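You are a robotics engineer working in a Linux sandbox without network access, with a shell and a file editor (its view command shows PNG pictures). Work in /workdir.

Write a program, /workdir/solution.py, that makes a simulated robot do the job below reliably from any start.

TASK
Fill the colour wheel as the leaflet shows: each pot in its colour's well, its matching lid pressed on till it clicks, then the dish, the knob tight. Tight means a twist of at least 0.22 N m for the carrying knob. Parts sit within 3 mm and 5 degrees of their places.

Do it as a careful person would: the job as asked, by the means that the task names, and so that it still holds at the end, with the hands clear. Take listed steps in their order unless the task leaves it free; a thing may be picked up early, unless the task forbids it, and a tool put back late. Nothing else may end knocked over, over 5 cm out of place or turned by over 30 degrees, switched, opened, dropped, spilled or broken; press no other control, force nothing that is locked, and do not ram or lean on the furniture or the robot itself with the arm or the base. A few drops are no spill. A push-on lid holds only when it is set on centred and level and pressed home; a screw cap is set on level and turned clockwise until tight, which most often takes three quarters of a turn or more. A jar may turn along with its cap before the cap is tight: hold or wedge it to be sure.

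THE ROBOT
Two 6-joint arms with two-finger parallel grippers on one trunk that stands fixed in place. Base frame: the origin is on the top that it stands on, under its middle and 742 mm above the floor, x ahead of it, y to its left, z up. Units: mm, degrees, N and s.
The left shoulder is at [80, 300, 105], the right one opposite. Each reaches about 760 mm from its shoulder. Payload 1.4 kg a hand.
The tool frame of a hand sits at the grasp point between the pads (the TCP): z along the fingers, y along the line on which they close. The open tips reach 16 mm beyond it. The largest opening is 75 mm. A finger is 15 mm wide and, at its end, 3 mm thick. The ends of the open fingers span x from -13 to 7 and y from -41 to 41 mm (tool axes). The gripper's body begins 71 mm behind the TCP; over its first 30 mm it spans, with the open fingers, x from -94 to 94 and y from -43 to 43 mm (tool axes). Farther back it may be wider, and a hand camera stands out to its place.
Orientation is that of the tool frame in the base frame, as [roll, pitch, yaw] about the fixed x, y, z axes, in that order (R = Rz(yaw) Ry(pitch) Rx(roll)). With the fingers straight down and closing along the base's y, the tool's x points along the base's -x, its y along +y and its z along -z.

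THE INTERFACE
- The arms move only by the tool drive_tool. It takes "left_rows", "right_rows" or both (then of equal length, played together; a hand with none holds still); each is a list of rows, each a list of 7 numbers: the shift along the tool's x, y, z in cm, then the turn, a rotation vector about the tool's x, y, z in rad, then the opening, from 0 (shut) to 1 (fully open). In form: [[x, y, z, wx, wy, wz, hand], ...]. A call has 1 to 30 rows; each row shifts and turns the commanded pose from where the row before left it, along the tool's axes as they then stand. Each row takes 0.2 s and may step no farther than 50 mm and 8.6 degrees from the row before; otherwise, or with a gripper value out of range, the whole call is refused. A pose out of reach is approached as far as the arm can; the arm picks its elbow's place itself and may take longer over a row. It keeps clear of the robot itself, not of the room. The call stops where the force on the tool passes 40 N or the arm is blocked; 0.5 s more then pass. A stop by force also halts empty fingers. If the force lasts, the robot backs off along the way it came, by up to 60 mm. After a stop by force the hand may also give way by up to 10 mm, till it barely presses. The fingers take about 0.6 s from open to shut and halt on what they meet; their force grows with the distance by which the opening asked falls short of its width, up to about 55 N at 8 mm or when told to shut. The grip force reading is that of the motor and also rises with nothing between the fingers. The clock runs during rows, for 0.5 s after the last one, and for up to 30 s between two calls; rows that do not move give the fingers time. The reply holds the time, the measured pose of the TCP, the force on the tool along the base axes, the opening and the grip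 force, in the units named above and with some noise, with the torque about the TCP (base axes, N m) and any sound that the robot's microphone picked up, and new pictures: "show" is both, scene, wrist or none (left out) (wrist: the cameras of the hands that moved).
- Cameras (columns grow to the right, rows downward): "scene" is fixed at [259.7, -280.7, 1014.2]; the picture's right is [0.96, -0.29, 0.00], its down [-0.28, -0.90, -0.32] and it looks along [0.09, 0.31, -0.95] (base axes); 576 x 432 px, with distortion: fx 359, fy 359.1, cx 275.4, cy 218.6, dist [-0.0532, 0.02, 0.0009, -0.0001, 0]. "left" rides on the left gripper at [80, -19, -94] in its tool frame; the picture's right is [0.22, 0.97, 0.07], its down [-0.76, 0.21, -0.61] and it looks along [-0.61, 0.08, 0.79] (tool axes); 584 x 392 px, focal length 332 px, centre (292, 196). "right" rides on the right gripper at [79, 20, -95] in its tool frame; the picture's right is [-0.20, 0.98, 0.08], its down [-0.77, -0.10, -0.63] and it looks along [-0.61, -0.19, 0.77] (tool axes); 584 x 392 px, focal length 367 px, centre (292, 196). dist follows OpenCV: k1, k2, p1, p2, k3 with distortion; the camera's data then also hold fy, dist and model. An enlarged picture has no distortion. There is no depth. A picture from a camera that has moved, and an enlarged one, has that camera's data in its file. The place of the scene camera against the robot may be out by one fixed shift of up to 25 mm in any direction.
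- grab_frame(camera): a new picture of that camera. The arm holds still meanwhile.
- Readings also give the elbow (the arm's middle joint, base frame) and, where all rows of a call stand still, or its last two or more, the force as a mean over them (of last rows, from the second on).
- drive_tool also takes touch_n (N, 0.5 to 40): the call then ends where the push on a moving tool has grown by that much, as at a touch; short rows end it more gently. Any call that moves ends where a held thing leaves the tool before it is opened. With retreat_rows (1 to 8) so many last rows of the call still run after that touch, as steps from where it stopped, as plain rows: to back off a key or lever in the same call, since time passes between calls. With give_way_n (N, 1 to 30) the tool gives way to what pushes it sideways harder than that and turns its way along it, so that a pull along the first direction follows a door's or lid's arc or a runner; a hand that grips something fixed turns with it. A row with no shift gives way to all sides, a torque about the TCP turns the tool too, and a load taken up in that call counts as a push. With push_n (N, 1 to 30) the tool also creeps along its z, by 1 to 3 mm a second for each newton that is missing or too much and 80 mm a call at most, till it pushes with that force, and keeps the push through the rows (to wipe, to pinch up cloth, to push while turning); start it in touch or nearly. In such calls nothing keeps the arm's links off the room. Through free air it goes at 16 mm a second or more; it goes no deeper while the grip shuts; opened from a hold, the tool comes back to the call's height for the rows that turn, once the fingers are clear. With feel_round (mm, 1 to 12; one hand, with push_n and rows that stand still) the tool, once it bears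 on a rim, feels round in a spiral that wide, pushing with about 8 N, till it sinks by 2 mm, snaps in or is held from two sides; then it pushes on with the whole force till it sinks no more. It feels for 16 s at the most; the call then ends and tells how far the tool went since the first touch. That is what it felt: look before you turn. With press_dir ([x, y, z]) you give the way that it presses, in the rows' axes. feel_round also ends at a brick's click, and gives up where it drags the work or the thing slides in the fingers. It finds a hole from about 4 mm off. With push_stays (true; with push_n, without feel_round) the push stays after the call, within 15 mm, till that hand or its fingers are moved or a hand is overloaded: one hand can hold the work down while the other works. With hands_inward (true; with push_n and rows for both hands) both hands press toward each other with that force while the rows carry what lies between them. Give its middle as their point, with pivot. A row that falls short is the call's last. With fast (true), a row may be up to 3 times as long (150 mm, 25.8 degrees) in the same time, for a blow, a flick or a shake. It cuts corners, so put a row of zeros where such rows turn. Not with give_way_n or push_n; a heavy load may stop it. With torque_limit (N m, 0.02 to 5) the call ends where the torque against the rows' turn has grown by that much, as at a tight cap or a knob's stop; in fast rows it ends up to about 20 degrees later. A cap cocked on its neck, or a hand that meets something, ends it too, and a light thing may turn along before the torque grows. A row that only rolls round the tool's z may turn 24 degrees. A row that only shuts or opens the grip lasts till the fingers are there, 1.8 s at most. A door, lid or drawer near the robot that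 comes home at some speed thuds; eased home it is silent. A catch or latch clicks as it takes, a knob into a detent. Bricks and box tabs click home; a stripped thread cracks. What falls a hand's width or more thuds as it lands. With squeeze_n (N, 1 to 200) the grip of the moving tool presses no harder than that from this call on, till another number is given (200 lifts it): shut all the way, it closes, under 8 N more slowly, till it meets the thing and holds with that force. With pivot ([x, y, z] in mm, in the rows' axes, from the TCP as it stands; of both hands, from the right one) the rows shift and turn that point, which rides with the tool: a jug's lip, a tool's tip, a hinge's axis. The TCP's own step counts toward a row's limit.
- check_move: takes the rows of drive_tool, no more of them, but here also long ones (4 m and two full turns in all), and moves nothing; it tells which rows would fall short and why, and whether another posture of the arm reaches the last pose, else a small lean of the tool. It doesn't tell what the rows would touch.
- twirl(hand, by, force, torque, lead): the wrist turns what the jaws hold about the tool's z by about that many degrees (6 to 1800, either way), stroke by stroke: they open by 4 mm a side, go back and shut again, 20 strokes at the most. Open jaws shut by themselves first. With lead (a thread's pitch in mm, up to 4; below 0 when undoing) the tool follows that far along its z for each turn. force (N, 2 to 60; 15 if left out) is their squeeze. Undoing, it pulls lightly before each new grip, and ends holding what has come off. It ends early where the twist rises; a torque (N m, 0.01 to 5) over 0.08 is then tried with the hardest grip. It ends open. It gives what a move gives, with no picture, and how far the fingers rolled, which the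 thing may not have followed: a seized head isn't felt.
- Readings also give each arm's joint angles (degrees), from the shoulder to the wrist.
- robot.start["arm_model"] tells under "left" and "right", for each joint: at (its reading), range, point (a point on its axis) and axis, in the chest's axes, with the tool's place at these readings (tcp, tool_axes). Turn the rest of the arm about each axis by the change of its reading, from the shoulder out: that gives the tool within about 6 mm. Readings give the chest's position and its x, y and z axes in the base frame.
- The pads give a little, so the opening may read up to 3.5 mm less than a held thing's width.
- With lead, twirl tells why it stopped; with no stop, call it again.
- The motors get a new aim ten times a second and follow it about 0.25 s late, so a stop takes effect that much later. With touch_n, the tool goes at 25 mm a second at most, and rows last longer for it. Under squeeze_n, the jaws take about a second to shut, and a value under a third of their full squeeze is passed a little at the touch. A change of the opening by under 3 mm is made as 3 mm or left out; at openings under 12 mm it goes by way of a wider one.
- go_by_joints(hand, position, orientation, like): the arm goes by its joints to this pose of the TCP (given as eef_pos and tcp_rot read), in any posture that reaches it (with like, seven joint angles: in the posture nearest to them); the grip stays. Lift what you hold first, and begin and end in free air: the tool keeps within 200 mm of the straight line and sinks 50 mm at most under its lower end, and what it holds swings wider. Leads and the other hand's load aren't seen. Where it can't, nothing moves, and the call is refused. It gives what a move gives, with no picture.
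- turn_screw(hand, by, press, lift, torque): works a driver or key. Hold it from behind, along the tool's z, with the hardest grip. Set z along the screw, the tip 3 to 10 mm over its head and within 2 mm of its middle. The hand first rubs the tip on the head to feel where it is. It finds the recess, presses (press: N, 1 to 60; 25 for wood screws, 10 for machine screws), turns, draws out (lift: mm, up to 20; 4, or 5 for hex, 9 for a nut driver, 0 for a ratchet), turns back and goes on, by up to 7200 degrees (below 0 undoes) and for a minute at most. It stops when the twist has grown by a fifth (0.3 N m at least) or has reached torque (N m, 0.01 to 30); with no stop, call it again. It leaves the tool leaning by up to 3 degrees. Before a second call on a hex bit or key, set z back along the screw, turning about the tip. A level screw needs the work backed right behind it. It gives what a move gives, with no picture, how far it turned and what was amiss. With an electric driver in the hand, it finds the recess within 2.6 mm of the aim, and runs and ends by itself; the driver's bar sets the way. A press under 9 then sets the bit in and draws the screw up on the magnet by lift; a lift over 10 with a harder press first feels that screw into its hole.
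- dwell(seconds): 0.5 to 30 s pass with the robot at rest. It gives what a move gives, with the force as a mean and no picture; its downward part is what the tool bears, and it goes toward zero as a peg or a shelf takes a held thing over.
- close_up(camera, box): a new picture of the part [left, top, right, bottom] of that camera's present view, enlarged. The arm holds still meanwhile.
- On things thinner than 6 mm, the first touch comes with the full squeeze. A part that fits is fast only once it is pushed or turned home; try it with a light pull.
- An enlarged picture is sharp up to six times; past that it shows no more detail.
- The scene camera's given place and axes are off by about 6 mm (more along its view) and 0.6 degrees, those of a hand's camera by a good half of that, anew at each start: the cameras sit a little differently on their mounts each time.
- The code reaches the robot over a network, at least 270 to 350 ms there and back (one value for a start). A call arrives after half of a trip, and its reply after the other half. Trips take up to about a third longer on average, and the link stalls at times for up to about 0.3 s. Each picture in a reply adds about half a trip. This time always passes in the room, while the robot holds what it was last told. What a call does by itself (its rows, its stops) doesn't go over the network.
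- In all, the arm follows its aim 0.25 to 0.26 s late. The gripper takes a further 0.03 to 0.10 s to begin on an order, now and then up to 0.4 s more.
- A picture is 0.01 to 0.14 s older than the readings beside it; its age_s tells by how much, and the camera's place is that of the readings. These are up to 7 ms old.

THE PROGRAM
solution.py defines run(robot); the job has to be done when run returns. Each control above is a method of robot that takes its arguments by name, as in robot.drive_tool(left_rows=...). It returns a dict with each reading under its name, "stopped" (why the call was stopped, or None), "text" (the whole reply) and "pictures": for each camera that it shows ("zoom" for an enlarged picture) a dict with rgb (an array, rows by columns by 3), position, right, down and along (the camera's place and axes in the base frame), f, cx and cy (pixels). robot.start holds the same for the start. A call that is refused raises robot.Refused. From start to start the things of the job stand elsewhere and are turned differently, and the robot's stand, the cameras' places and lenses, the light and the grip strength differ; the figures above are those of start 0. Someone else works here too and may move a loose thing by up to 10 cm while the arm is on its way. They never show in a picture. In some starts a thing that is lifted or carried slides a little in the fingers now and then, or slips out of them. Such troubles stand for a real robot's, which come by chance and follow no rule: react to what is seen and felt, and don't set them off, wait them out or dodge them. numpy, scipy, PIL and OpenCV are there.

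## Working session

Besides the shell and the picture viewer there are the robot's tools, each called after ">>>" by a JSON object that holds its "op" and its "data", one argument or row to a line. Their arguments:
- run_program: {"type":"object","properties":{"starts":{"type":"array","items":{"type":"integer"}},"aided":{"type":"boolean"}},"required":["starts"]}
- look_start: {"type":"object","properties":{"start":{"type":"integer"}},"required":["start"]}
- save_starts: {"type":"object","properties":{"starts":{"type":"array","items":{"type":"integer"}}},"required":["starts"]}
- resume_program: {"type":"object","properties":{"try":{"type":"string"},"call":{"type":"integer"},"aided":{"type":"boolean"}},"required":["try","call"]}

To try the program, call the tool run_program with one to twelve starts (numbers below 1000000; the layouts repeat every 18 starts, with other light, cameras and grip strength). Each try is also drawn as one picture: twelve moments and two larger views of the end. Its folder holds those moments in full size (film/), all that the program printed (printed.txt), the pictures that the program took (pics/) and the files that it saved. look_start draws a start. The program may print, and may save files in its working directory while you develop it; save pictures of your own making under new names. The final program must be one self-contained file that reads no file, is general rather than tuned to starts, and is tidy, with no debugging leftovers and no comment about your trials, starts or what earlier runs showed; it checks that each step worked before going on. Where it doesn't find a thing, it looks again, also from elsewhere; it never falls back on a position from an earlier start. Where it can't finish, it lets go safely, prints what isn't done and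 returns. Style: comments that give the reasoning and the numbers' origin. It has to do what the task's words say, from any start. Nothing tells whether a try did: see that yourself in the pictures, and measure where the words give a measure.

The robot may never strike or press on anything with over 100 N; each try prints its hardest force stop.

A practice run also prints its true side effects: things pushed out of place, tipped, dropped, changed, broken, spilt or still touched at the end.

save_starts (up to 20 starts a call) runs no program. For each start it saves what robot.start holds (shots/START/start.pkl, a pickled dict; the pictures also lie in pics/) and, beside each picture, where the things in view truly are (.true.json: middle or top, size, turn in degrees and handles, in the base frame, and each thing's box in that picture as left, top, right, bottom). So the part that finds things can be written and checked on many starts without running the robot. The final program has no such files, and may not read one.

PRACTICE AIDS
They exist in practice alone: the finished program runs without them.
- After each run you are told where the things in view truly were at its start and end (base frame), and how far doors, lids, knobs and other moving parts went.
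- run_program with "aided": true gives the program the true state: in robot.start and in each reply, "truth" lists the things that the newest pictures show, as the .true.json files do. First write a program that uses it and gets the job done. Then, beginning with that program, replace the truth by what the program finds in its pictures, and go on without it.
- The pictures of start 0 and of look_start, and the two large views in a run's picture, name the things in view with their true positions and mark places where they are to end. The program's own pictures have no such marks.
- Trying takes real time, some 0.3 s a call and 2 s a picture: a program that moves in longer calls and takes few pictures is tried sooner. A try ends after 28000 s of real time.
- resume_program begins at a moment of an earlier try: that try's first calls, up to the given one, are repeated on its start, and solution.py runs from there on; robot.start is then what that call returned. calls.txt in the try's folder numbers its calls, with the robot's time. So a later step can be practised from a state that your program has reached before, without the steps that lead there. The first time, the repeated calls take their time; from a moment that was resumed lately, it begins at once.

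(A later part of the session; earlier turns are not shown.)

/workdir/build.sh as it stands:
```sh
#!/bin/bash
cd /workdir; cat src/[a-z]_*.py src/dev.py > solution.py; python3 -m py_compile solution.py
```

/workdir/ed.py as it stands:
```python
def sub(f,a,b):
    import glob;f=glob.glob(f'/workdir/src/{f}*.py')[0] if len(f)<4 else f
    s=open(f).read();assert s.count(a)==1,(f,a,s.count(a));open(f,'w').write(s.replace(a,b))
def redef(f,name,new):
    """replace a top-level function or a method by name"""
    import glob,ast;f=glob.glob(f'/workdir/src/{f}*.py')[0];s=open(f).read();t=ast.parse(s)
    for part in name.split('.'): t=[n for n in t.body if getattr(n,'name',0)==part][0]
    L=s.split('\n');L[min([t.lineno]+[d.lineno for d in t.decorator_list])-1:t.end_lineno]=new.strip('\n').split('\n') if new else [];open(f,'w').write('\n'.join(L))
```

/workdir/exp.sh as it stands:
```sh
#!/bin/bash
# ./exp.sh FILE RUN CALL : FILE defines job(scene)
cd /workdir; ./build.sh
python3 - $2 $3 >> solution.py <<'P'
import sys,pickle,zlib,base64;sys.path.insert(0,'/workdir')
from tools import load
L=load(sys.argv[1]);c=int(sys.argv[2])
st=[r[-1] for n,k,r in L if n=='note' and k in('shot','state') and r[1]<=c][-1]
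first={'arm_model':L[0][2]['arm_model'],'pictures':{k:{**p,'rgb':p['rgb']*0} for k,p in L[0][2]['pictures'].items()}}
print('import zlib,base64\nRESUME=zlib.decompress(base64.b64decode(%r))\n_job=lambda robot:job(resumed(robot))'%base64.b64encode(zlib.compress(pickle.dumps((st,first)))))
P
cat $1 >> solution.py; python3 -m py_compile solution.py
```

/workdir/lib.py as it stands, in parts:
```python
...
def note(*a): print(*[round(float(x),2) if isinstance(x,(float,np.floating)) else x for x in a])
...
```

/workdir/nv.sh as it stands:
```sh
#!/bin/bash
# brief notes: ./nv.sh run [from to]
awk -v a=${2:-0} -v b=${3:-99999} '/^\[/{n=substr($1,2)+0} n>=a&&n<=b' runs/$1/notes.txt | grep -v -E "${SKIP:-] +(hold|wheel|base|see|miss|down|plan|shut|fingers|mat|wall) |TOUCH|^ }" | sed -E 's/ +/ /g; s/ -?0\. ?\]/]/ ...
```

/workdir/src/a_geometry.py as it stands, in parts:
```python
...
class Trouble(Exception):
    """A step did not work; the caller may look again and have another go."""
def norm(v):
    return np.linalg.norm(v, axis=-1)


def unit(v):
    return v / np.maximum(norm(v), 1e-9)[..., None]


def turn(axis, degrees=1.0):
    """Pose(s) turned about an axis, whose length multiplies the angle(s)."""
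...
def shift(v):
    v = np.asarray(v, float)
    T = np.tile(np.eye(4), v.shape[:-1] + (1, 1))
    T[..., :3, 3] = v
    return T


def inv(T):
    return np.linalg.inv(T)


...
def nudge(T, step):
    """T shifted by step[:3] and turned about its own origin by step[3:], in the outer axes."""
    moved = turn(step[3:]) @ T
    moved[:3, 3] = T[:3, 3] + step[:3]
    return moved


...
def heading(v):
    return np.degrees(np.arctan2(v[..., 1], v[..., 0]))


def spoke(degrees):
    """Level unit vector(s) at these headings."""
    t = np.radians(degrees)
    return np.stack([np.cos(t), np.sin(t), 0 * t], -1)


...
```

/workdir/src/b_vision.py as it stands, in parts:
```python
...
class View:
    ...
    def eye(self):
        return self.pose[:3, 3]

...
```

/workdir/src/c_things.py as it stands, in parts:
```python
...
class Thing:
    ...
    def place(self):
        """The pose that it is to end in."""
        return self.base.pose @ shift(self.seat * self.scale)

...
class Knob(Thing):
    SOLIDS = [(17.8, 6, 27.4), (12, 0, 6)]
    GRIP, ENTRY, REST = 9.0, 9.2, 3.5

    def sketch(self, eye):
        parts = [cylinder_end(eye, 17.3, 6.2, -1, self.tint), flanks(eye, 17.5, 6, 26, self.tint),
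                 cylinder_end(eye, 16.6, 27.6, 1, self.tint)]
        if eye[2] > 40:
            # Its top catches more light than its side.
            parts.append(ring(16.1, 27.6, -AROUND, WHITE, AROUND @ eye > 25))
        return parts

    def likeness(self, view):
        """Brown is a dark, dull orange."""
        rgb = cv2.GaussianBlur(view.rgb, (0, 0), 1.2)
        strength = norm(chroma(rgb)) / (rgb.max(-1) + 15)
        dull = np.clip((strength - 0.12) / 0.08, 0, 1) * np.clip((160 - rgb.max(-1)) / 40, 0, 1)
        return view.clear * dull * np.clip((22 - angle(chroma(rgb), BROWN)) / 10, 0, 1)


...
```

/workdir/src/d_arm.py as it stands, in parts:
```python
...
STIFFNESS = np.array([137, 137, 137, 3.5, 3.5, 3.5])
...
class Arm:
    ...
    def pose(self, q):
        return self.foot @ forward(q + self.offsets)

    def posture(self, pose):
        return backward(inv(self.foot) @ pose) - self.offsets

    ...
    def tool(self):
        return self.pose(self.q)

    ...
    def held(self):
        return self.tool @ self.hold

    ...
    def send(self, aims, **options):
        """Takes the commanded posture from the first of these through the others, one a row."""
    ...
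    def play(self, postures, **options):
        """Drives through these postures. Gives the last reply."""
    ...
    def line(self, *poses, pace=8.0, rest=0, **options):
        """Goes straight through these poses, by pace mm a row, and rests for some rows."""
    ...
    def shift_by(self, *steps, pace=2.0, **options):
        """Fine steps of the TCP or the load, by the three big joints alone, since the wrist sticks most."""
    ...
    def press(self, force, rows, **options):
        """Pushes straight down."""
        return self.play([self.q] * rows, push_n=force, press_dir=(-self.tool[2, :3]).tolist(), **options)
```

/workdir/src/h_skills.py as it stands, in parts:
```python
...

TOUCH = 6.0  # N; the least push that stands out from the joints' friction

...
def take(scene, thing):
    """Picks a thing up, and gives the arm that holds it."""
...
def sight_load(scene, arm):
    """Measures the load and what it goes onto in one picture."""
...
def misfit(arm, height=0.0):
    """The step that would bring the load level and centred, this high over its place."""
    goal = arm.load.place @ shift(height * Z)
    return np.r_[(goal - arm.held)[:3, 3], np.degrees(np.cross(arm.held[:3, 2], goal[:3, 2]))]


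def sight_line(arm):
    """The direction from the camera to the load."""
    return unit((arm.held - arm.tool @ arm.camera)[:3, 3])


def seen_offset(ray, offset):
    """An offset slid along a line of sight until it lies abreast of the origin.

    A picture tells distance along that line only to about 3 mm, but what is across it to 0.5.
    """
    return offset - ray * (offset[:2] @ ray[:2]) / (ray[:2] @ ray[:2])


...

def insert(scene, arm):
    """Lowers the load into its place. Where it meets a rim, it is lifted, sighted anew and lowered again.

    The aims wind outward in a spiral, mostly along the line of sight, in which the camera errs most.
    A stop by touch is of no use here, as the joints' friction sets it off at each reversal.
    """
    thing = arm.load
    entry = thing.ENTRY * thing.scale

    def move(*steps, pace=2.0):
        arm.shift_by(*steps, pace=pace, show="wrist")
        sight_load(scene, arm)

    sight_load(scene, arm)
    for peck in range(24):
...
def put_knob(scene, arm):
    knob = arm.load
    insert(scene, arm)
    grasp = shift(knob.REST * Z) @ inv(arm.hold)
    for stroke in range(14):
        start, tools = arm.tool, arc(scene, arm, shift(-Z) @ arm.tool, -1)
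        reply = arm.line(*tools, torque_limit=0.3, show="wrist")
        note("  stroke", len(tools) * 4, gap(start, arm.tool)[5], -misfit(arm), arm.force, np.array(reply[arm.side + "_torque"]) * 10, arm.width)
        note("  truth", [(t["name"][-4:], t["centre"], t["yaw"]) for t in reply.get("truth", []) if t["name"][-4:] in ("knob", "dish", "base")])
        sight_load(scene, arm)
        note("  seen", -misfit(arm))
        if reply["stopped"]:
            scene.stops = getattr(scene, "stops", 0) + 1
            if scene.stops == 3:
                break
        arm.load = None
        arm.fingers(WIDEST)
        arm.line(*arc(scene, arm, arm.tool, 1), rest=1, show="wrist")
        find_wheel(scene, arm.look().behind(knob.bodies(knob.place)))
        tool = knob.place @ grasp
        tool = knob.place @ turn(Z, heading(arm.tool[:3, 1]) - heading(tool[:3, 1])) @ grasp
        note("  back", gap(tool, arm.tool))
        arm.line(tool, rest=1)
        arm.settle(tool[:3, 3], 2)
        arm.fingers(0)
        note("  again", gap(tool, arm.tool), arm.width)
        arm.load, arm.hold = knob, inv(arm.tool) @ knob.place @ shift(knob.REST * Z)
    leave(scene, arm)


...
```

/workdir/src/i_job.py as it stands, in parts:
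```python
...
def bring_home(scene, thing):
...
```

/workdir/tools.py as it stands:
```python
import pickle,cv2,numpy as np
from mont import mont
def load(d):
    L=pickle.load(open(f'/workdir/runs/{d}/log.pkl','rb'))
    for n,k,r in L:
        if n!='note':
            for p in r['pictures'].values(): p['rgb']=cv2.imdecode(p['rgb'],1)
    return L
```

View /workdir/tmp/a.png

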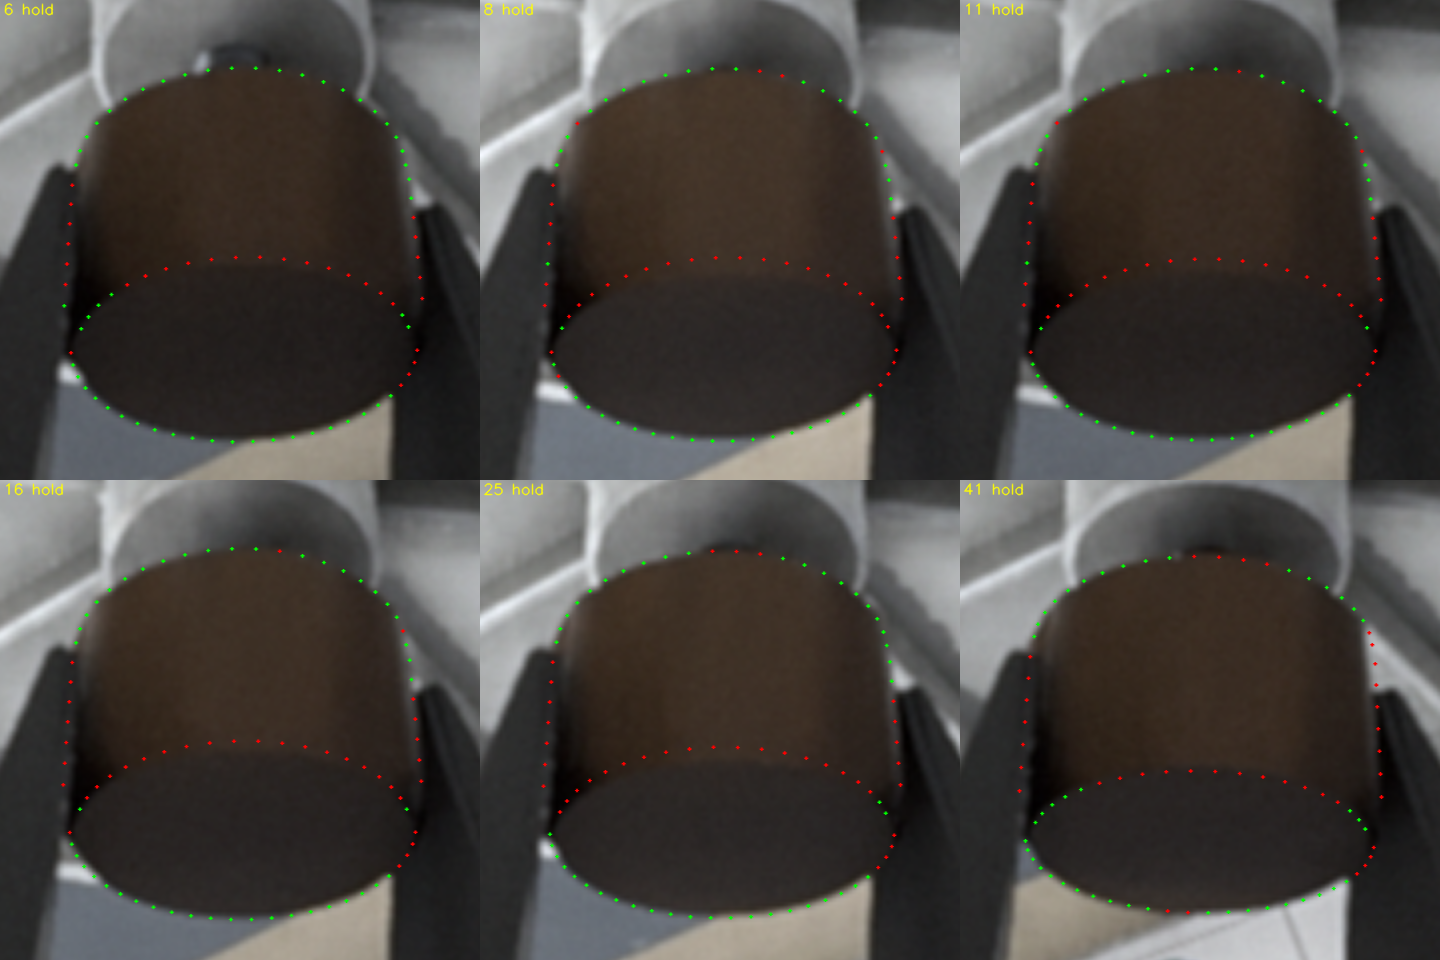

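```bash
cd /workdir && for r in 018_start2 018_start10 019_start2 020_start2 021_start10; do echo $r; grep -A40 "put knob" runs/$r/notes.txt | grep -E "lowered|felt|went|stroke|set |seen" | cut -c1-190| head -8; done; cat > tmp/s32.py <<'E'
from lib import *
for run in ('026_start24','021_start24','020_start2','019_start2','021_start10','018_start2'):
  L=load(run);d={}
  for n,k,r in L:
    if n!='note' and 'truth' in r:
        now={t['name']:t for t in r['truth']};d.update(now)
        if 'carrying knob' in now and 'mixing dish' in d:
            K,W=d['carrying knob'],d['mixing dish'];o=np.array(K['centre'])-W['centre']-(K['size'][2]+W['size'][2])/2*Z
            if norm(o[:2])<10 and o[2]<12: print(run,r['call'],o,K['size'],K['yaw'],[x for x in k if 'rows' not in x])
  print(run,[ (r['call'],len(r.get('truth',[]))) for n,k,r in L if n!='note'][-8:])
E
./py tmp/s32.py
```

```text
018_start2
[166 494s]   lowered [ 1.4 -1.8 9.8 -0.6 -1.3 0. ] [-3.6 3.1 -1.5]
[167 512s]     > the left tool went since the first touch: [0.0, -0.1, -0.7]
[167 512s]   felt [ 0.8 -3.6 7.3 -2.9 -4. 0. ] [0.1 0.1 8.9]
[168 513s]   set [ 0.7 -0.9 9.9 0.3 0.4 -0. ] [0.2 1.9 8.7]
[170 521s]   stroke 76 [ -1.3 -1.4 0.3 -0.7 0.7 -77.4] [-2.3 -1.7 10.1 0.7 0.6 -0. ] [-0.1 1. 6.4] [ 0.2 -0.8 0.5] 33.4
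[171 522s]   seen [-2.1 -4.5 10.3 0.3 -0.8 -0. ]
018_start10
019_start2
020_start2
021_start10
026_start24 [(37, 16), (38, 16), (39, 16), (40, 16), (41, 16), (42, 16), (43, 16), (44, 16)]
021_start24 [(383, 16), (384, 16), (385, 16), (386, 16), (387, 16), (388, 16), (389, 16), (390, 16)]
020_start2 [(31, 16), (32, 16), (33, 16), (34, 16), (35, 16), (36, 16), (37, 16), (38, 16)]
019_start2 [(24, 0), (25, 0), (26, 0), (27, 0), (28, 0), (29, 0), (30, 0), (31, 0)]
021_start10 [(443, 16), (444, 16), (445, 16), (446, 16), (447, 16), (448, 16), (449, 16), (450, 16)]
018_start2 [(166, 16), (167, 16), (168, 16), (169, 16), (170, 16), (171, 16), (172, 16), (173, 16)]
```

```bash
cd /workdir && grep -E "lowered|felt|went|stroke|set |seen" runs/019_start2/notes.txt runs/020_start2/notes.txt | cut -c1-200 | head -20; cat > tmp/s32.py <<'E'
from lib import *
L=load('026_start24')
print([t['name'] for t in [r for n,k,r in L if n!='note'][-5]['truth']])
print([t for t in [r for n,k,r in L if n!='note'][-5]['truth'] if 'knob' in t['name']])
E
./py tmp/s32.py; tail -5 runs/026_start24/printed.txt | cut -c1-300; ls runs/026_start24 runs/026_start24/pics | head -20; head -c 600 runs/019_start2/notes.txt
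```

```text
['red paint pot', 'orange paint pot', 'yellow paint pot', 'green paint pot', 'teal paint pot', 'blue paint pot', 'purple paint pot', 'pink paint pot', 'mixing dish', 'red pot lid', 'orange pot lid', 'yellow pot lid', 'green pot lid', 'teal pot lid', 'blue pot lid', 'purple pot lid']
[]
    ~~~~~~^^^^^^^^^^^^
  File "solution.py", line 1470, in insert
    raise Trouble(f"the {thing.name} stuck on its way in")
<run_path>.Trouble: the knob stuck on its way in

runs/026_start24:
calls.txt
film
film.png
log.pkl
notes.txt
pics
printed.txt
solution.py

runs/026_start24/pics:
336_zoom.json
336_zoom.png
339_left.json
339_left.png
340_left.json
340_left.png
341_left.json
341_left.png
342_left.json
[0 399s] resumed [-0.2 0.1 -0. -0. 0.4 0.3]
[0 399s] resumed [ 0. -0. -0. 0.1 -0. -0. ]
[1 405s] room [ 200.5 -272.9 0. ] -1.45
[3 412s] free [-0. -0.1 1.2]
[4 416s] touch [-1.7 -0.3 -8.8 -0.1 0.2 0.2] [-0.1 0.9 1.8] [ 3.1 26.1 101.2 17.7 1.8 1.1]
[5 419s] press3 dq [ 0.1 0.4 0.4 -1.1 -0.1 -0.1] dp [ 1. 0.3 -4.1 -0.1 -0.2 -0.1] F [-2.1 -0.1 4.3]
[6 422s] press10 dq [ 0. 0.6 0.9 -1.7 -0.1 -0. ] dp [ 0.6 0.1 -6.7 -0.1 -0.2 -0.1] F [-5.5 -0.5 10.2]
[7 425s] press20 dq [ 0.1 0.6 1.1 -2. -0.1 -0. ] dp [ 0.1 0.1 -7.9 -0.1 -0.2 -0.1] F [-10.2 -0.7 20.4]
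[8 428s] press28 dq [ 0.1 1.1 1.8 -2.8 -0. -0.1
```

```bash
cd /workdir && grep -B3 -A3 -E "sank" runs/021_start24/notes.txt | tail -8 | cut -c1-160; tail -4 runs/026_start24/calls.txt | cut -c1-100; cat > tmp/e1.py <<'E'
from ed import *
sub('h_','''    knob = arm.load
    insert(scene, arm)
    grasp =''','''    insert(scene, arm)
    screw(scene, arm)


def screw(scene, arm):
    knob = arm.load
    grasp =''')
sub('c_','9.0, 9.2, 3.5','9.0, 9.2, 6.9')
E
./py tmp/e1.py; cat > exp/p3.py <<'E'
def job(S):
    a=S.arms[0];a.shift_by(4*Z);sight_load(S,a);note(-misfit(a),a.force);screw(S,a)
E
./exp.sh exp/p3.py 026_start24 8
```

```text
[182 502s]   miss 4 [-0.3 0.3 -0.9 0. 0.9 -0. ]
[184 505s]     > stopped in row 7 (left hand): TOUCH
[184 505s]   lowered [ 1. -0.2 5.5 -0.4 -1.1 0. ] [-4.2 2.9 -1.5]
[185 509s]     > the left tool went since the first touch: [1.4, -0.7, -5.8] | stopped in row 5 (left hand): it sank and bears again, or is held from two sides;
[185 509s]   felt [ 3.1 -0.7 -1.7 -0.7 -1.7 0. ] [-1.1 0.7 7.5]
[186 510s]    hold [ 0.1 -0.1 -0.2 0.5 0.5 -0.2] 47 56
[186 510s]    wheel [ 0. 1.3 -0.2 -0.3 0.1 -0. ] 0.87
333 838.6 s drive_tool
334 840.3 s drive_tool
335 841.8 s drive_tool
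336 843.4 s drive_tool
```

>>> {"op": "resume_program", "data": {
  "try": "026_start24",
  "call": 300
}}

```text
start 24: the program ran to its end; ended at 1034 s after 80 calls; force stops 0; side effects: none; picture: runs/027_start24/film.png
truly, at the start (base frame, mm): red paint pot middle [315.0, 363.0, 23.0], turned -23.0 degrees; orange paint pot middle [234.0, 160.0, 23.0], turned 65.0 degrees; yellow paint pot middle [466.0, -81.0, 23.0], turned 89.0 degrees; green paint pot middle [337.0, 231.0, 23.0], turned 42.0 degrees; teal paint pot middle [314.0, 160.0, 23.0], turned -59.0 degrees; blue paint pot middle [470.0, 324.0, 23.0], turned -85.0 degrees; purple paint pot middle [130.0, 87.0, 11.0], turned -173.0 degrees; pink paint pot middle [239.0, 301.0, 23.0], turned 69.0 degrees; mixing dish middle [436.0, -284.0, 16.0], turned -147.0 degrees; red pot lid middle [178.0, -23.0, 11.0], turned -89.0 degrees; orange pot lid middle [170.0, -374.0, 8.0], turned 147.0 degrees; yellow pot lid middle [271.0, -337.0, 11.0], turned -101.0 degrees; green pot lid middle [350.0, -153.0, 11.0], turned 56.0 degrees; teal pot lid middle [269.0, -197.0, 11.0], turned 177.0 degrees; blue pot lid middle [239.0, -143.0, 11.0], turned -65.0 degrees; purple pot lid middle [185.0, -254.0, 11.0], turned -150.0 degrees
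truly, at the end (base frame, mm): red paint pot middle [420.0, 9.0, 39.0], turned -62.0 degrees; yellow paint pot middle [338.0, -72.0, 39.0], turned 95.0 degrees; green paint pot middle [337.0, 231.0, 23.0], turned 42.0 degrees; teal paint pot middle [256.0, 10.0, 39.0], turned -88.0 degrees; blue paint pot middle [470.0, 324.0, 23.0], turned -85.0 degrees; purple paint pot middle [130.0, 87.0, 11.0], turned -173.0 degrees; mixing dish middle [338.0, 11.0, 85.0], turned -95.0 degrees; red pot lid middle [420.0, 9.0, 58.0], turned -51.0 degrees; orange pot lid middle [169.0, -375.0, 8.0], turned 146.0 degrees; yellow pot lid middle [338.0, -72.0, 58.0], turned -47.0 degrees; green pot lid middle [350.0, -153.0, 11.0], turned 56.0 degrees; teal pot lid middle [256.0, 10.0, 58.0], turned -157.0 degrees; blue pot lid middle [239.0, -143.0, 11.0], turned -65.0 degrees; purple pot lid middle [185.0, -254.0, 11.0], turned -150.0 degrees; carrying knob middle [338.0, 10.0, 112.0], turned -134.0 degrees; wheel base middle [338.0, 10.0, 55.0], turned -91.0 degrees
CRASH ave(scene, arm)
    ~~~~~^^^^^^^^^^^^
  File "solution.py", line 1492, in leave
    raise Trouble(f"the {thing.name} does not sit in its place")
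<run_path>.Trouble: the knob does not sit in its place
```

```bash
cd /workdir && r=$(ls runs | tail -1); SKIP="] +(hold|base|see|levelled|poised|truth) " ./nv.sh $r | tail -90
```

```text
[14 804s] seen [ 0.8 0.1 5.8 -0.1 -0.6]
[16 813s] wheel [ 0. -1.5 0.5 0. -0.2 1.2] 0.6
[16 813s] back [ 2.3 -2.4 -1.2 -0.9 0.2]
[18 816s] again [-0.2 -0.6 -2.1 -0. 0.1] 34.7
[19 823s] stroke 116 -111.65 [ 1.3 0.9 5.9 0.2 0.4] [-0.6 0.8 0.2] [3.2 5.9 0.6] 34.7
[19 823s] wheel [-0.5 1.7 0.7 0.1 0.5 -1.1] 0.75
[19 823s] seen [ 1. 0.4 5.5 -0. -0.6]
[21 832s] wheel [ 0.6 -1.8 0.6 0.1 -0.3 1. ] 0.62
[21 832s] back [ 2.1 -4.5 -1.1 -1.7 -0.6]
[23 835s] again [ 0.4 -0.1 0.2 -0.2 0. 0.3] 35.0
[24 842s] stroke 116 -111.97 [ 0.8 1.2 5.7 0.2 -0.1] [0.3 0.7 3.9] [4.8 5. 0.6] 34.7
[24 842s] wheel [-0.7 1.3 0.1 0.1 0.4 -1. ] 0.75
[24 842s] seen [ 1.3 0.7 5.5 0. -0.8]
[26 850s] wheel [ 1. -0.8 0.6 0.3 -0.3 1. ] 0.65
[26 850s] back [ 1.2 -4. -2.1 -1.8 -0.8]
[28 853s] again [-1.3 -0.4 -0.4 -0. 0.1 0.5] 35.3
[29 860s] stroke 116 -112.44 [ 2. 1.1 6.2 0.3 -0.] [-2.7 2.9 0.1] [-0.3 -0.3 0.8] 35.3
[29 860s] wheel [ 0.2 1.6 0.5 0. 0.5 -0.8] 0.75
[29 860s] seen [ 1.3 0.6 5. 0.1 -0.7]
[31 868s] wheel [-0.2 -1.9 0.6 0.2 -0.4 1. ] 0.56
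[31 868s] back [ 3.3 -1.5 -0.5 -0.8 -0.4]
[34 873s] again [-0.5 -0.4 0.2 -0.2 0.1 0.3] 35.3
[35 880s] stroke 116 -112.23 [ 1.8 1.1 6.1 -0.1 0.1] [-2.3 2.2 -1. ] [-0.5 1.4 0.8] 35.3
[35 880s] wheel [-0.1 1.4 0.7 0. 0.4 -1. ] 0.74
[35 880s] seen [ 1.2 0.6 4.7 -0.1 -0.7]
[37 888s] wheel [ 0. -1.1 0.6 0.3 -0.3 0.9] 0.67
[37 888s] back [ 1.1 -4.8 0.7 -1.9 -0.7]
[39 892s] again [-1.1 -0.3 -0.3 0.1 0.2 0.5] 34.7
[40 898s] stroke 116 -111.98 [ 1.4 0.6 6. -0.2 0.] [0.9 0. 1.8] [4. 5.6 0.6] 34.4
[40 898s] wheel [-0.4 1.2 0.3 0.2 0.4 -0.8] 0.73
[40 898s] seen [ 1.2 0.7 4.5 -0.3 -0.6]
[42 907s] wheel [ 0.6 -1.2 0.6 0.2 -0.4 0.8] 0.63
[42 907s] back [ 1.7 -1.7 -1.1 -0.6 -0.4]
[44 910s] again [-0.5 -0.9 0.3 -0.2 0.1 0.2] 34.7
[45 917s] stroke 116 -111.98 [ 1.5 0.2 5.6 -0.1 -0.1] [-1.8 -0.3 2.9] [5.1 4. 1.1] 34.7
[45 917s] wheel [-0.7 1.8 0.4 0.3 0.5 -0.9] 0.73
[45 917s] seen [ 1.1 0.4 3.8 -0.4 -0.7]
[47 926s] wheel [ 0. -2. 0.7 0.4 -0.4 0.8] 0.71
[47 926s] back [ 2.1 -3.6 -1.8 -1.6 -0.2]
[49 929s] again [ 0.1 -0.2 0.7 0. -0. 0.1] 35.3
[50 936s] stroke 116 -112.19 [ 1.2 1. 6. -0. 0.1] [2.4 0. 5.2] [1.7 3.3 0.7] 35.3
[50 936s] wheel [-0.5 1.2 0.4 0.2 0.4 -0.8] 0.74
[50 936s] seen [ 1.3 0.8 3.8 -0.1 -0.8]
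[52 945s] wheel [ 1. -1.8 0.7 -0.1 -0.5 0.9] 0.66
[52 945s] back [-2.2 1. -0.9 0.7 0.4]
[55 950s] again [-0.3 -0.1 0.2 0.4 0.1 0.5] 35.3
[56 957s] stroke 116 -112.17 [ 1.4 0.9 6.2 0.7 0.5] [-1.8 2.6 1. ] [1.6 2.7 0.7] 35.3
[56 957s] wheel [-0.1 1.3 0.4 0.2 0.2 -0.9] 0.74
[56 957s] seen [ 1.4 1.4 3.7 0.2 -0.5]
[58 966s] wheel [-0.2 -0.6 0.9 0.4 -0.5 0.8] 0.72
[58 966s] back [ 3.9 -1.8 0.6 -0.7 -0.6]
[60 969s] again [-1.1 -0.1 -0.6 0.1 0.4 0.3] 34.7
[61 975s] stroke 116 -111.87 [ 1.7 1.3 6.2 -0.2 0.] [-1.5 2.2 0.3] [-0.1 0.4 0.4] 34.4
[61 975s] wheel [-0.2 1.6 0.5 0.3 0.3 -0.8] 0.74
[61 975s] seen [ 1.6 1.3 3.5 -0.2 -0.9]
[63 985s] wheel [-0.1 -1.2 0.8 0.4 -0.5 0.8] 0.61
[63 985s] back [-0.8 2. -0.9 0.6 0.1]
[65 988s] again [-0.6 -1. -0.5 0.2 0.3 0.3] 34.7
[66 995s] stroke 116 -112.02 [ 2.4 0.9 5.9 -0.1 -0.2] [ 2.5 -3.3 4. ] [6. 5.1 0.5] 34.7
[66 995s] wheel [ 0.1 1.6 0.5 0.2 0.3 -0.7] 0.74
[66 995s] seen [ 1.6 1.4 3.2 -0.1 -1.]
[68 1005s] wheel [-0.3 -1.6 1. 0.4 -0.4 0.8] 0.57
[68 1005s] back [-0.3 3.5 -1.7 0.9 0.6]
[71 1009s] again [-0.3 -0.2 0.4 0.1 0.2 0.4] 35.3
[72 1016s] stroke 116 -112.14 [ 2. 0.7 5.9 0.5 -0.3] [-1.6 2.6 -0.8] [0.1 1.3 0.9] 35.3
[72 1016s] wheel [ 0.2 0.4 0.6 0.3 0.1 -0.8] 0.74
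[72 1016s] seen [ 1.8 2. 3.2 0.3 -0.8]
[74 1024s] wheel [ 0.2 -0.7 0.6 0.5 -0.5 0.7] 0.7
[74 1024s] back [ 3.1 -0.8 -0.1 -0.6 -0.6]
[76 1028s] again [-0.5 -0.3 0.3 -0.4 -0.1 0.2] 35.3
[80 1034s] wheel [ 0.3 -0.2 1.5 1.1 0. -0.1] 0.54
[80 1034s] check knob [-3.6 0.7 4.3 0.3 -4.6 -0.1] 0.49 0
[80 1034s] Traceback (most recent call last):
 File "solution.py", line 1658, in run
 try: _job(LOG)
 ~~~~^^^^^
 File "solution.py", line 1666, in <lambda>
 _job=lambda robot:job(resumed(robot))
 ~~~^^^^^^^^^^^^^^^^
 File "solution.py", line 1668, in job
 a=S.arms[0];a.shift_by(4*Z);sight_load(S,a);note(-misfit(a),a.force);screw(S,a)
 ~~~~~^^^^^
 File "solution.py", line 1564, in screw
 leave(scene, arm)
 ~~~~~^^^^^^^^^^^^
 File "solution.py", line 1492, in leave
 raise Trouble(f"the {thing.name} does not sit in its place")
<run_path>.Trouble: the knob does not sit in its place

[80 1034s] cpu 4.84
```

```bash
cd /workdir && cat > exp/p4.py <<'E'
def job(S):
    a=S.arms[0];knob=a.load;sight_load(S,a)
    for v,F,push in [(3,1.5,2),(3,3,2),(-3,3,1),(0,3,2),(0,3,2),(0,3,2),(0,3,1),(0,3,1),(0,2,3),(0,2,3)]:
        ahead=unit(sight_line(a)*[1,1,0]);B=np.array([ahead,np.cross(Z,ahead),Z]);aim=4*ahead+v*B[1]
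        if norm(misfit(a)[3:])>2:
            a.line(nudge(a.held, misfit(a, 19)) @ inv(a.hold), pace=5, rest=1, show="wrist");sight_load(S,a)
        for _ in range(3):
            a.shift_by(misfit(a,12)[:3]+aim,show='wrist');sight_load(S,a)
            e=B@(misfit(a,12)[:3]+aim)
            if abs(e[0])<1.5 and abs(e[1])<.7: break
        p0=B@-misfit(a)[:3];q0=a.q;start=a.q+a.lag
        slopes = 10 * ((a.pose(a.q + 0.1 * np.eye(6))@a.hold)[:, :3,3] - a.held[:3,3])
        step=a.posture(shift(-9*ahead)@a.tool)-a.q+slopes@(-F*ahead)/STIFFNESS
        sh=np.r_[[0]*7,np.linspace(0,1,13),1,1]
        r=a.send(start+sh[:,None]*step,push_n=push,press_dir=(-a.tool[2,:3]).tolist(),show='wrist');sight_load(S,a)
        note('X',v,F,push,'from',p0,'to',B@-misfit(a)[:3],'tilt',B@-misfit(a)[3:],'F',turn(Z,-heading(ahead)+heading(S.stand[:3,0]))[:3,:3]@a.force,a.q-q0)
        a.lag=a.lag+q0+step-a.q;a.lag[1:3]=0
        a.shift_by(12*Z,pace=4,show='wrist');sight_load(S,a);note('X   up',B@-misfit(a)[:3],B@-misfit(a)[3:])
E
./exp.sh exp/p4.py 026_start24 4
```

```text
(no output)
```

>>> {"op": "resume_program", "data": {
  "try": "026_start24",
  "call": 296
}}

```text
start 24: the program ran to its end; ended at 871 s after 44 calls; force stops 0; side effects: cw knob is still touched; picture: runs/028_start24/film.png
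truly, at the start (base frame, mm): red paint pot middle [315.0, 363.0, 23.0], turned -23.0 degrees; orange paint pot middle [234.0, 160.0, 23.0], turned 65.0 degrees; yellow paint pot middle [466.0, -81.0, 23.0], turned 89.0 degrees; green paint pot middle [337.0, 231.0, 23.0], turned 42.0 degrees; teal paint pot middle [314.0, 160.0, 23.0], turned -59.0 degrees; blue paint pot middle [470.0, 324.0, 23.0], turned -85.0 degrees; purple paint pot middle [130.0, 87.0, 11.0], turned -173.0 degrees; pink paint pot middle [239.0, 301.0, 23.0], turned 69.0 degrees; mixing dish middle [436.0, -284.0, 16.0], turned -147.0 degrees; red pot lid middle [178.0, -23.0, 11.0], turned -89.0 degrees; orange pot lid middle [170.0, -374.0, 8.0], turned 147.0 degrees; yellow pot lid middle [271.0, -337.0, 11.0], turned -101.0 degrees; green pot lid middle [350.0, -153.0, 11.0], turned 56.0 degrees; teal pot lid middle [269.0, -197.0, 11.0], turned 177.0 degrees; blue pot lid middle [239.0, -143.0, 11.0], turned -65.0 degrees; purple pot lid middle [185.0, -254.0, 11.0], turned -150.0 degrees
truly, at the end (base frame, mm): red paint pot middle [415.0, 11.0, 39.0], turned -67.0 degrees; yellow paint pot middle [326.0, -62.0, 39.0], turned 90.0 degrees; green paint pot middle [337.0, 231.0, 23.0], turned 42.0 degrees; teal paint pot middle [251.0, 27.0, 39.0], turned -93.0 degrees; purple paint pot middle [130.0, 87.0, 11.0], turned -173.0 degrees; mixing dish middle [333.0, 20.0, 85.0], turned -100.0 degrees; red pot lid middle [415.0, 11.0, 58.0], turned -56.0 degrees; orange pot lid middle [169.0, -375.0, 8.0], turned 147.0 degrees; yellow pot lid middle [326.0, -62.0, 58.0], turned -52.0 degrees; green pot lid middle [350.0, -153.0, 11.0], turned 56.0 degrees; teal pot lid middle [251.0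, 27.0, 58.0], turned -162.0 degrees; blue pot lid middle [239.0, -143.0, 11.0], turned -65.0 degrees; purple pot lid middle [185.0, -254.0, 11.0], turned -150.0 degrees; carrying knob middle [332.0, 20.0, 129.0], turned -35.0 degrees; wheel base middle [333.0, 19.0, 55.0], turned -96.0 degrees; colour wheel board middle [338.0, 10.0, -1.0], turned -90.0 degrees
```

```bash
cd /workdir && r=$(ls runs | tail -1); SKIP="] +(hold|base|see|levelled|poised|truth|wheel) " ./nv.sh $r | tail -90
```

```text
[0 747s] resumed [-0. -0.1 0.2 -0.1 0.]
[0 747s] resumed [-0. 0.1 -0.2 0.1 0.]
[3 756s] X 3 1.5 2 from [ 5. 3.1 14.2] to [0.8 3.9 9.7] tilt [ 1.2 0.5] F [ 5. -0.9 4.4] [-0.1 -2.3 4.4 -2.8 -0. 0.1]
[4 758s] X up [ 1.4 3.7 19.7] [ 1. -1.5]
[7 768s] X 3 3 2 from [ 3.5 3.2 11.2] to [-7. 4. 9.9] tilt [ 1.1 0.2] F [ 3.5 -0.2 3.4] [-0. -2.1 3.2 -0.3 -0.2 0.1]
[8 770s] X up [-8.3 3.5 19.2] [ 0.8 -1.]
[10 778s] X -3 3 1 from [ 4.6 -2.3 14.6] to [-7.2 -1.3 9.8] tilt [ 1. 0.] F [2.1 0.5 2.1] [-0.3 -1.9 3.4 -0.2 0.1 0.3]
[11 780s] X up [-9.2 -2.5 19.9] [ 0.5 -1.6]
[15 792s] X 0 3 2 from [ 5.1 -0.1 11.9] to [-1.3 -0.4 7. ] tilt [ 0.2 -1.3] F [ 7.5 -0.5 2.9] [-0. -2.5 4.4 -2.2 -0.5 0.2]
[16 794s] X up [-0.5 -0.5 16.4] [ 0.2 -2.9]
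[19 803s] X 0 3 2 from [ 3.4 -0.4 12.6] to [-1.8 -0.6 7.2] tilt [-0.2 -0.] F [ 7.2 -0.6 4. ] [-0.1 -1.7 3.6 -1.7 -0.3]
[20 805s] X up [-1.6 -0.8 17.4] [-0.5 -2.1]
[24 816s] X 0 3 2 from [ 5.4 0.7 12.7] to [-2.8 0.1 9.6] tilt [-0.6 1.] F [ 5.9 -1.1 3.4] [-0.1 -1.9 3.2 -0.6 -0.4 -0.1]
[25 819s] X up [-5. 0.4 20. ] [-0.6 -0.4]
[29 830s] X 0 3 1 from [ 5.2 -0.2 11.8] to [-2.3 -0.6 7.5] tilt [-0.6 0.2] F [ 8. -1. 1.8] [-0.2 -1.9 3.5 -1.1 -0.2 0.1]
[30 832s] X up [-2. -0.7 7.3] [-0.7 -0.5]
[34 844s] X 0 3 1 from [ 4.8 -0.5 10.7] to [-3.5 -0. 9.6] tilt [-0.5 -0.5] F [ 5.1 -0.6 3. ] [-0.1 -1.9 2.7 -0.3 -0.3]
[35 846s] X up [-5. 0.2 20.6] [-0.6 -2.1]
[38 856s] X 0 2 3 from [ 3.3 -0.5 13. ] to [-2.7 -0.5 9.2] tilt [-0.7 0.6] F [ 1.2 -0. -0.8] [-0.2 -1.9 3.3 -1.2 -0.1 0.1]
[39 858s] X up [-4.4 -0.4 18. ] [-0.8 -0.7]
[43 869s] X 0 2 3 from [ 3.9 -0.2 9.9] to [-2.2 -1. 7.3] tilt [-1.1 -0.7] F [ 7.2 -1.5 2.1] [ 0. -2.4 3.9 -1.9 -0.4]
[44 871s] X up [-2.4 -0.5 18.9] [-1.1 -2.5]
[44 871s] cpu 6.83
```

```bash
cd /workdir && cat > exp/p4.py <<'E'
def job(S):
    a=S.arms[0];knob=a.load;sight_load(S,a)
    for k,u in enumerate([4]+[-1]*15):
        ahead=unit(sight_line(a)*[1,1,0]);B=np.array([ahead,np.cross(Z,ahead),Z]);aim=u*ahead
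        if norm(misfit(a)[3:])>2:
            a.line(nudge(a.held, misfit(a, 19)) @ inv(a.hold), pace=5, rest=1, show="wrist");sight_load(S,a)
        for n in range(3):
            a.shift_by(misfit(a,14-n)[:3]+aim,show='wrist');sight_load(S,a)
            e=B@(misfit(a)[:3]+aim)
            if norm(e[:2])<1: break
        p0=B@-misfit(a)[:3];q0=a.q
        a.press(2+k%2*2,8,show='wrist');sight_load(S,a)
        note('X',n,'from',p0,'to',B@-misfit(a)[:3],'tilt',B@-misfit(a)[3:],'F',turn(Z,-heading(ahead)+heading(S.stand[:3,0]))[:3,:3]@a.force,a.q-q0)
        a.line(shift(14*Z)@a.tool,pace=4,rest=1,show='wrist');sight_load(S,a)
E
./exp.sh exp/p4.py 026_start24 4
```

```text
(no output)
```

>>> {"op": "resume_program", "data": {
  "try": "026_start24",
  "call": 296
}}

```text
start 24: the program ran to its end; ended at 838 s after 42 calls; force stops 0; side effects: cw knob is still touched; picture: runs/029_start24/film.png
truly, at the start (base frame, mm): red paint pot middle [315.0, 363.0, 23.0], turned -23.0 degrees; orange paint pot middle [234.0, 160.0, 23.0], turned 65.0 degrees; yellow paint pot middle [466.0, -81.0, 23.0], turned 89.0 degrees; green paint pot middle [337.0, 231.0, 23.0], turned 42.0 degrees; teal paint pot middle [314.0, 160.0, 23.0], turned -59.0 degrees; blue paint pot middle [470.0, 324.0, 23.0], turned -85.0 degrees; purple paint pot middle [130.0, 87.0, 11.0], turned -173.0 degrees; pink paint pot middle [239.0, 301.0, 23.0], turned 69.0 degrees; mixing dish middle [436.0, -284.0, 16.0], turned -147.0 degrees; red pot lid middle [178.0, -23.0, 11.0], turned -89.0 degrees; orange pot lid middle [170.0, -374.0, 8.0], turned 147.0 degrees; yellow pot lid middle [271.0, -337.0, 11.0], turned -101.0 degrees; green pot lid middle [350.0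, -153.0, 11.0], turned 56.0 degrees; teal pot lid middle [269.0, -197.0, 11.0], turned 177.0 degrees; blue pot lid middle [239.0, -143.0, 11.0], turned -65.0 degrees; purple pot lid middle [185.0, -254.0, 11.0], turned -150.0 degrees
truly, at the end (base frame, mm): red paint pot middle [421.0, 8.0, 68.0], turned -66.0 degrees; yellow paint pot middle [334.0, -68.0, 70.0], turned 92.0 degrees; green paint pot middle [337.0, 231.0, 23.0], turned 42.0 degrees; teal paint pot middle [258.0, 18.0, 66.0], turned -91.0 degrees; blue paint pot middle [470.0, 324.0, 23.0], turned -85.0 degrees; purple paint pot middle [130.0, 87.0, 11.0], turned -173.0 degrees; mixing dish middle [339.0, 16.0, 114.0], turned -99.0 degrees; red pot lid middle [421.0, 8.0, 87.0], turned -55.0 degrees; orange pot lid middle [169.0, -375.0, 8.0], turned 147.0 degrees; yellow pot lid middle [334.0, -68.0, 88.0], turned -50.0 degrees; green pot lid middle [350.0, -153.0, 11.0], turned 56.0 degrees; teal pot lid middle [257.0, 19.0, 85.0], turned -160.0 degrees; blue pot lid middle [239.0, -143.0, 11.0], turned -65.0 degrees; purple pot lid middle [185.0, -254.0, 11.0], turned -150.0 degrees; carrying knob middle [338.0, 16.0, 145.0], turned -34.0 degrees; wheel base middle [339.0, 14.0, 84.0], turned -94.0 degrees
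CRASH find_wheel(scene, view)
    ~~~~~~~~~~^^^^^^^^^^^^^
  File "solution.py", line 1366, in find_wheel
    raise Trouble("the wheel is not where it was")
<run_path>.Trouble: the wheel is not where it was
```

```bash
cd /workdir && r=$(ls runs | tail -1); SKIP="] +(hold|base|see|levelled|poised|truth|wheel) " ./nv.sh $r | tail -90
```

```text
[0 747s] resumed [-0. -0.1 0.2 -0.1 0.]
[0 747s] resumed [-0. 0.1 -0.2 0.1 0.]
[3 753s] X 0 from [ 3.3 0.6 17. ] to [4.3 0.9 9.9] tilt [ 1.3 1.1] F [ 0.2 -0.3 0.6] [-0. -0. 1.7 -1.6 0.]
[8 764s] X 2 from [-1. 0.2 12. ] to [-1.9 -0.2 9.2] tilt [ 1.6 3.1] F [-1. 0.2 3.2] [ 0. -0.1 0.8 -0.5 -0.1]
[13 774s] X 1 from [-0.7 0.2 13.4] to [-2.6 -0.3 7.6] tilt [ 0.2 1.3] F [ 1.4 -0.4 2.2] [-0. -0.3 1.8 -1.2 -0.2]
[16 781s] X 0 from [-0.8 -0.5 16.7] to [-2.7 -0.3 7.8] tilt [ 0.3 1.2] F [ 1.6 -0.2 3.7] [ 0. -0.2 2.4 -1.7 -0.1]
[19 788s] X 0 from [-0.9 -0.5 14.3] to [-3.1 -0.3 8.1] tilt [ 0.6 1.7] F [ 0.5 -0.2 0.8] [ 0. -0. 1.4 -0.8 -0.1]
[22 794s] X 0 from [-0.4 -0.3 16.5] to [-4.1 0. 10.5] tilt [ 0.6 1.9] F [-0.4 -0.3 3.2] [ 0. -0.1 1.6 -0.6 0.]
[25 802s] X 0 from [-1.8 0.2 14.7] to [-4.3 0.4 10.6] tilt [ 0.6 2.9] F [ 1.3 -0.5 3.3] [-0.1 -0.2 1.2 -0.5 0.1 0.1]
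[31 813s] X 2 from [-0.6 0.4 11.2] to [-2.3 -0.4 7.7] tilt [ 0.2 1.] F [-0.1 -0.1 3.3] [-0. -0.2 1. -0.6 -0.1]
[34 820s] X 0 from [-0.6 -0.6 14.8] to [-2.6 -0.4 7.9] tilt [ 0.4 1.8] F [ 0.1 -0.1 0.6] [ 0. -0.1 1.7 -1. 0. -0.1]
[40 833s] X 2 from [-2.7 -0.2 7.6] to [-2.6 -0.2 7.7] tilt [ 0.8 1.2] F [ 7.9 -1. -20.4] [-0. -0.6 3.4 -2.6 0.]
[42 837s] Traceback (most recent call last):
 File "solution.py", line 1658, in run
 try: _job(LOG)
 ~~~~^^^^^
 File "solution.py", line 1666, in <lambda>
 _job=lambda robot:job(resumed(robot))
 ~~~^^^^^^^^^^^^^^^^
 File "solution.py", line 1674, in job
 a.shift_by(misfit(a,14-n)[:3]+aim,show='wrist');sight_load(S,a)
 ~~~~~~~~~~^^^^^
 File "solution.py", line 1378, in sight_load
 find_wheel(scene, view)
 ~~~~~~~~~~^^^^^^^^^^^^^
 File "solution.py", line 1366, in find_wheel
 raise Trouble("the wheel is not where it was")
<run_path>.Trouble: the wheel is not where it was

[42 837s] cpu 6.49
```

```bash
cd /workdir && cat > tmp/e1.py <<'E'
from ed import *
redef('d_','Arm.press','''
    def press(self, force, rows, then=(), **options):
        """Creeps straight down (up, for a force below 0) until it pushes that hard; then goes on through some poses.

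        In free air that takes a row for each 3 mm.
        """
        way = (-np.sign(force) * self.tool[2, :3]).tolist()
        return self.play([self.q] * rows + [self.posture(pose) for pose in then], push_n=abs(force), press_dir=way, **options)
''')
redef('h_','insert','''
def poise(scene, arm, attempt):
    """Brings the load level, just over its place.

    With each attempt the aim winds farther out, mostly along the line of sight, in which the camera errs most.
    """
    thing = arm.load
    entry = thing.ENTRY * thing.scale
    if norm(misfit(arm)[3:]) > 2.2 or norm(misfit(arm, entry)[:3]) > 18:
        arm.line(nudge(arm.held, misfit(arm, entry + 12)) @ inv(arm.hold), pace=5, rest=1, show="wrist")
        sight_load(scene, arm)
        note("  levelled", -misfit(arm, entry + 12))
    ahead = unit(sight_line(arm) * [1, 1, 0])
    along, across, _ = 0.85 * np.sqrt(max(attempt - 1, 0)) * spoke(137.5 * attempt)
    aim = along * ahead + across * np.cross(Z, ahead) * (1 if thing is scene.dish else 0.3)
    for height in (6, 5, 4):
        arm.shift_by(misfit(arm, entry + height)[:3] + aim, show="wrist")
        sight_load(scene, arm)
        if norm((misfit(arm)[:3] + aim)[:2]) < 1.1:
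            break
    note("  poised", attempt, uvz(arm, entry), aim @ ahead)


def insert(scene, arm):
    """Lowers the load into its place. Where it meets a rim, it is lifted, sighted anew and lowered again."""
    thing = arm.load
    sight_load(scene, arm)
    for attempt in range(ATTEMPTS):
        poise(scene, arm, attempt)
        arm.press(4, 5 + int(-misfit(arm)[2] / 3), show="wrist")
        sight_load(scene, arm)
        offset = -misfit(arm)[:3]
        note("  peck", uvz(arm), "seen", seen_offset(sight_line(arm), offset)[2], arm.force)
        if (offset + seen_offset(sight_line(arm), offset))[2] / 2 < 4.3 and norm(offset[:2]) < 6:
            return
        arm.line(shift(max(misfit(arm, thing.ENTRY + 13)[2], 10) * Z) @ arm.tool, pace=4, rest=1, show="wrist")
        sight_load(scene, arm)
    raise Trouble(f"the {thing.name} did not go in")
''')
sub('h_',"TOUCH = 6.0","ATTEMPTS = 20\nTOUCH = 6.0")
E
./py tmp/e1.py; cat >> src/dev.py <<'E'
def uvz(a,h=0):
    ahead=unit(sight_line(a)*[1,1,0]);B=np.array([ahead,np.cross(Z,ahead),Z]);m=-misfit(a,h);return np.r_[B@m[:3],(B@m[3:])[:2]]
E
cat > exp/p1.py <<'E'
def job(S):
    for t in S.pots+S.lids[1:5]+[S.dish]: bring_home(S,t)
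    take(S,S.knob)
E
./exp.sh exp/p1.py 022_start10 77
```

```text
(no output)
```

>>> {"op": "resume_program", "data": {
  "try": "022_start10",
  "call": 77
}}

```text
start 10: the program ran to its end; ended at 922 s after 294 calls; force stops 0; side effects: cw knob is still touched; picture: runs/030_start10/film.png
truly, at the start (base frame, mm): red paint pot middle [331.0, 268.0, 22.0], turned -77.0 degrees; orange paint pot middle [310.0, 305.0, 22.0], turned -178.0 degrees; yellow paint pot middle [592.0, 368.0, 22.0], turned 160.0 degrees; green paint pot middle [636.0, -65.0, 22.0], turned -78.0 degrees; teal paint pot middle [604.0, 297.0, 22.0], turned 24.0 degrees; purple paint pot middle [368.0, 451.0, 22.0], turned 110.0 degrees; pink paint pot middle [539.0, 365.0, 22.0], turned -172.0 degrees; mixing dish middle [589.0, -218.0, 16.0], turned -138.0 degrees; red pot lid middle [475.0, -73.0, 11.0], turned -83.0 degrees; green pot lid middle [314.0, -295.0, 7.0], turned 4.0 degrees; teal pot lid middle [388.0, -318.0, 11.0], turned -162.0 degrees; blue pot lid middle [325.0, 131.0, 11.0], turned 147.0 degrees; purple pot lid middle [325.0, 43.0, 11.0], turned 125.0 degrees; pink pot lid middle [447.0, -299.0, 11.0], turned 62.0 degrees; carrying knob middle [459.0, 387.0, 18.0], turned -76.0 degrees; wheel base middle [491.0, 71.0, 53.0], turned -87.0 degrees
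truly, at the end (base frame, mm): blue paint pot middle [433.0, 123.0, 38.0], turned 34.0 degrees; mixing dish middle [492.0, 71.0, 82.0], turned -99.0 degrees; red pot lid middle [475.0, -73.0, 11.0], turned -83.0 degrees; blue pot lid middle [325.0, 131.0, 11.0], turned 147.0 degrees; pink pot lid middle [447.0, -299.0, 11.0], turned 62.0 degrees; carrying knob middle [461.0, 386.0, 58.0], turned -76.0 degrees; wheel base middle [492.0, 71.0, 53.0], turned -87.0 degrees; colour wheel board middle [491.0, 71.0, -2.0], turned -87.0 degrees
```

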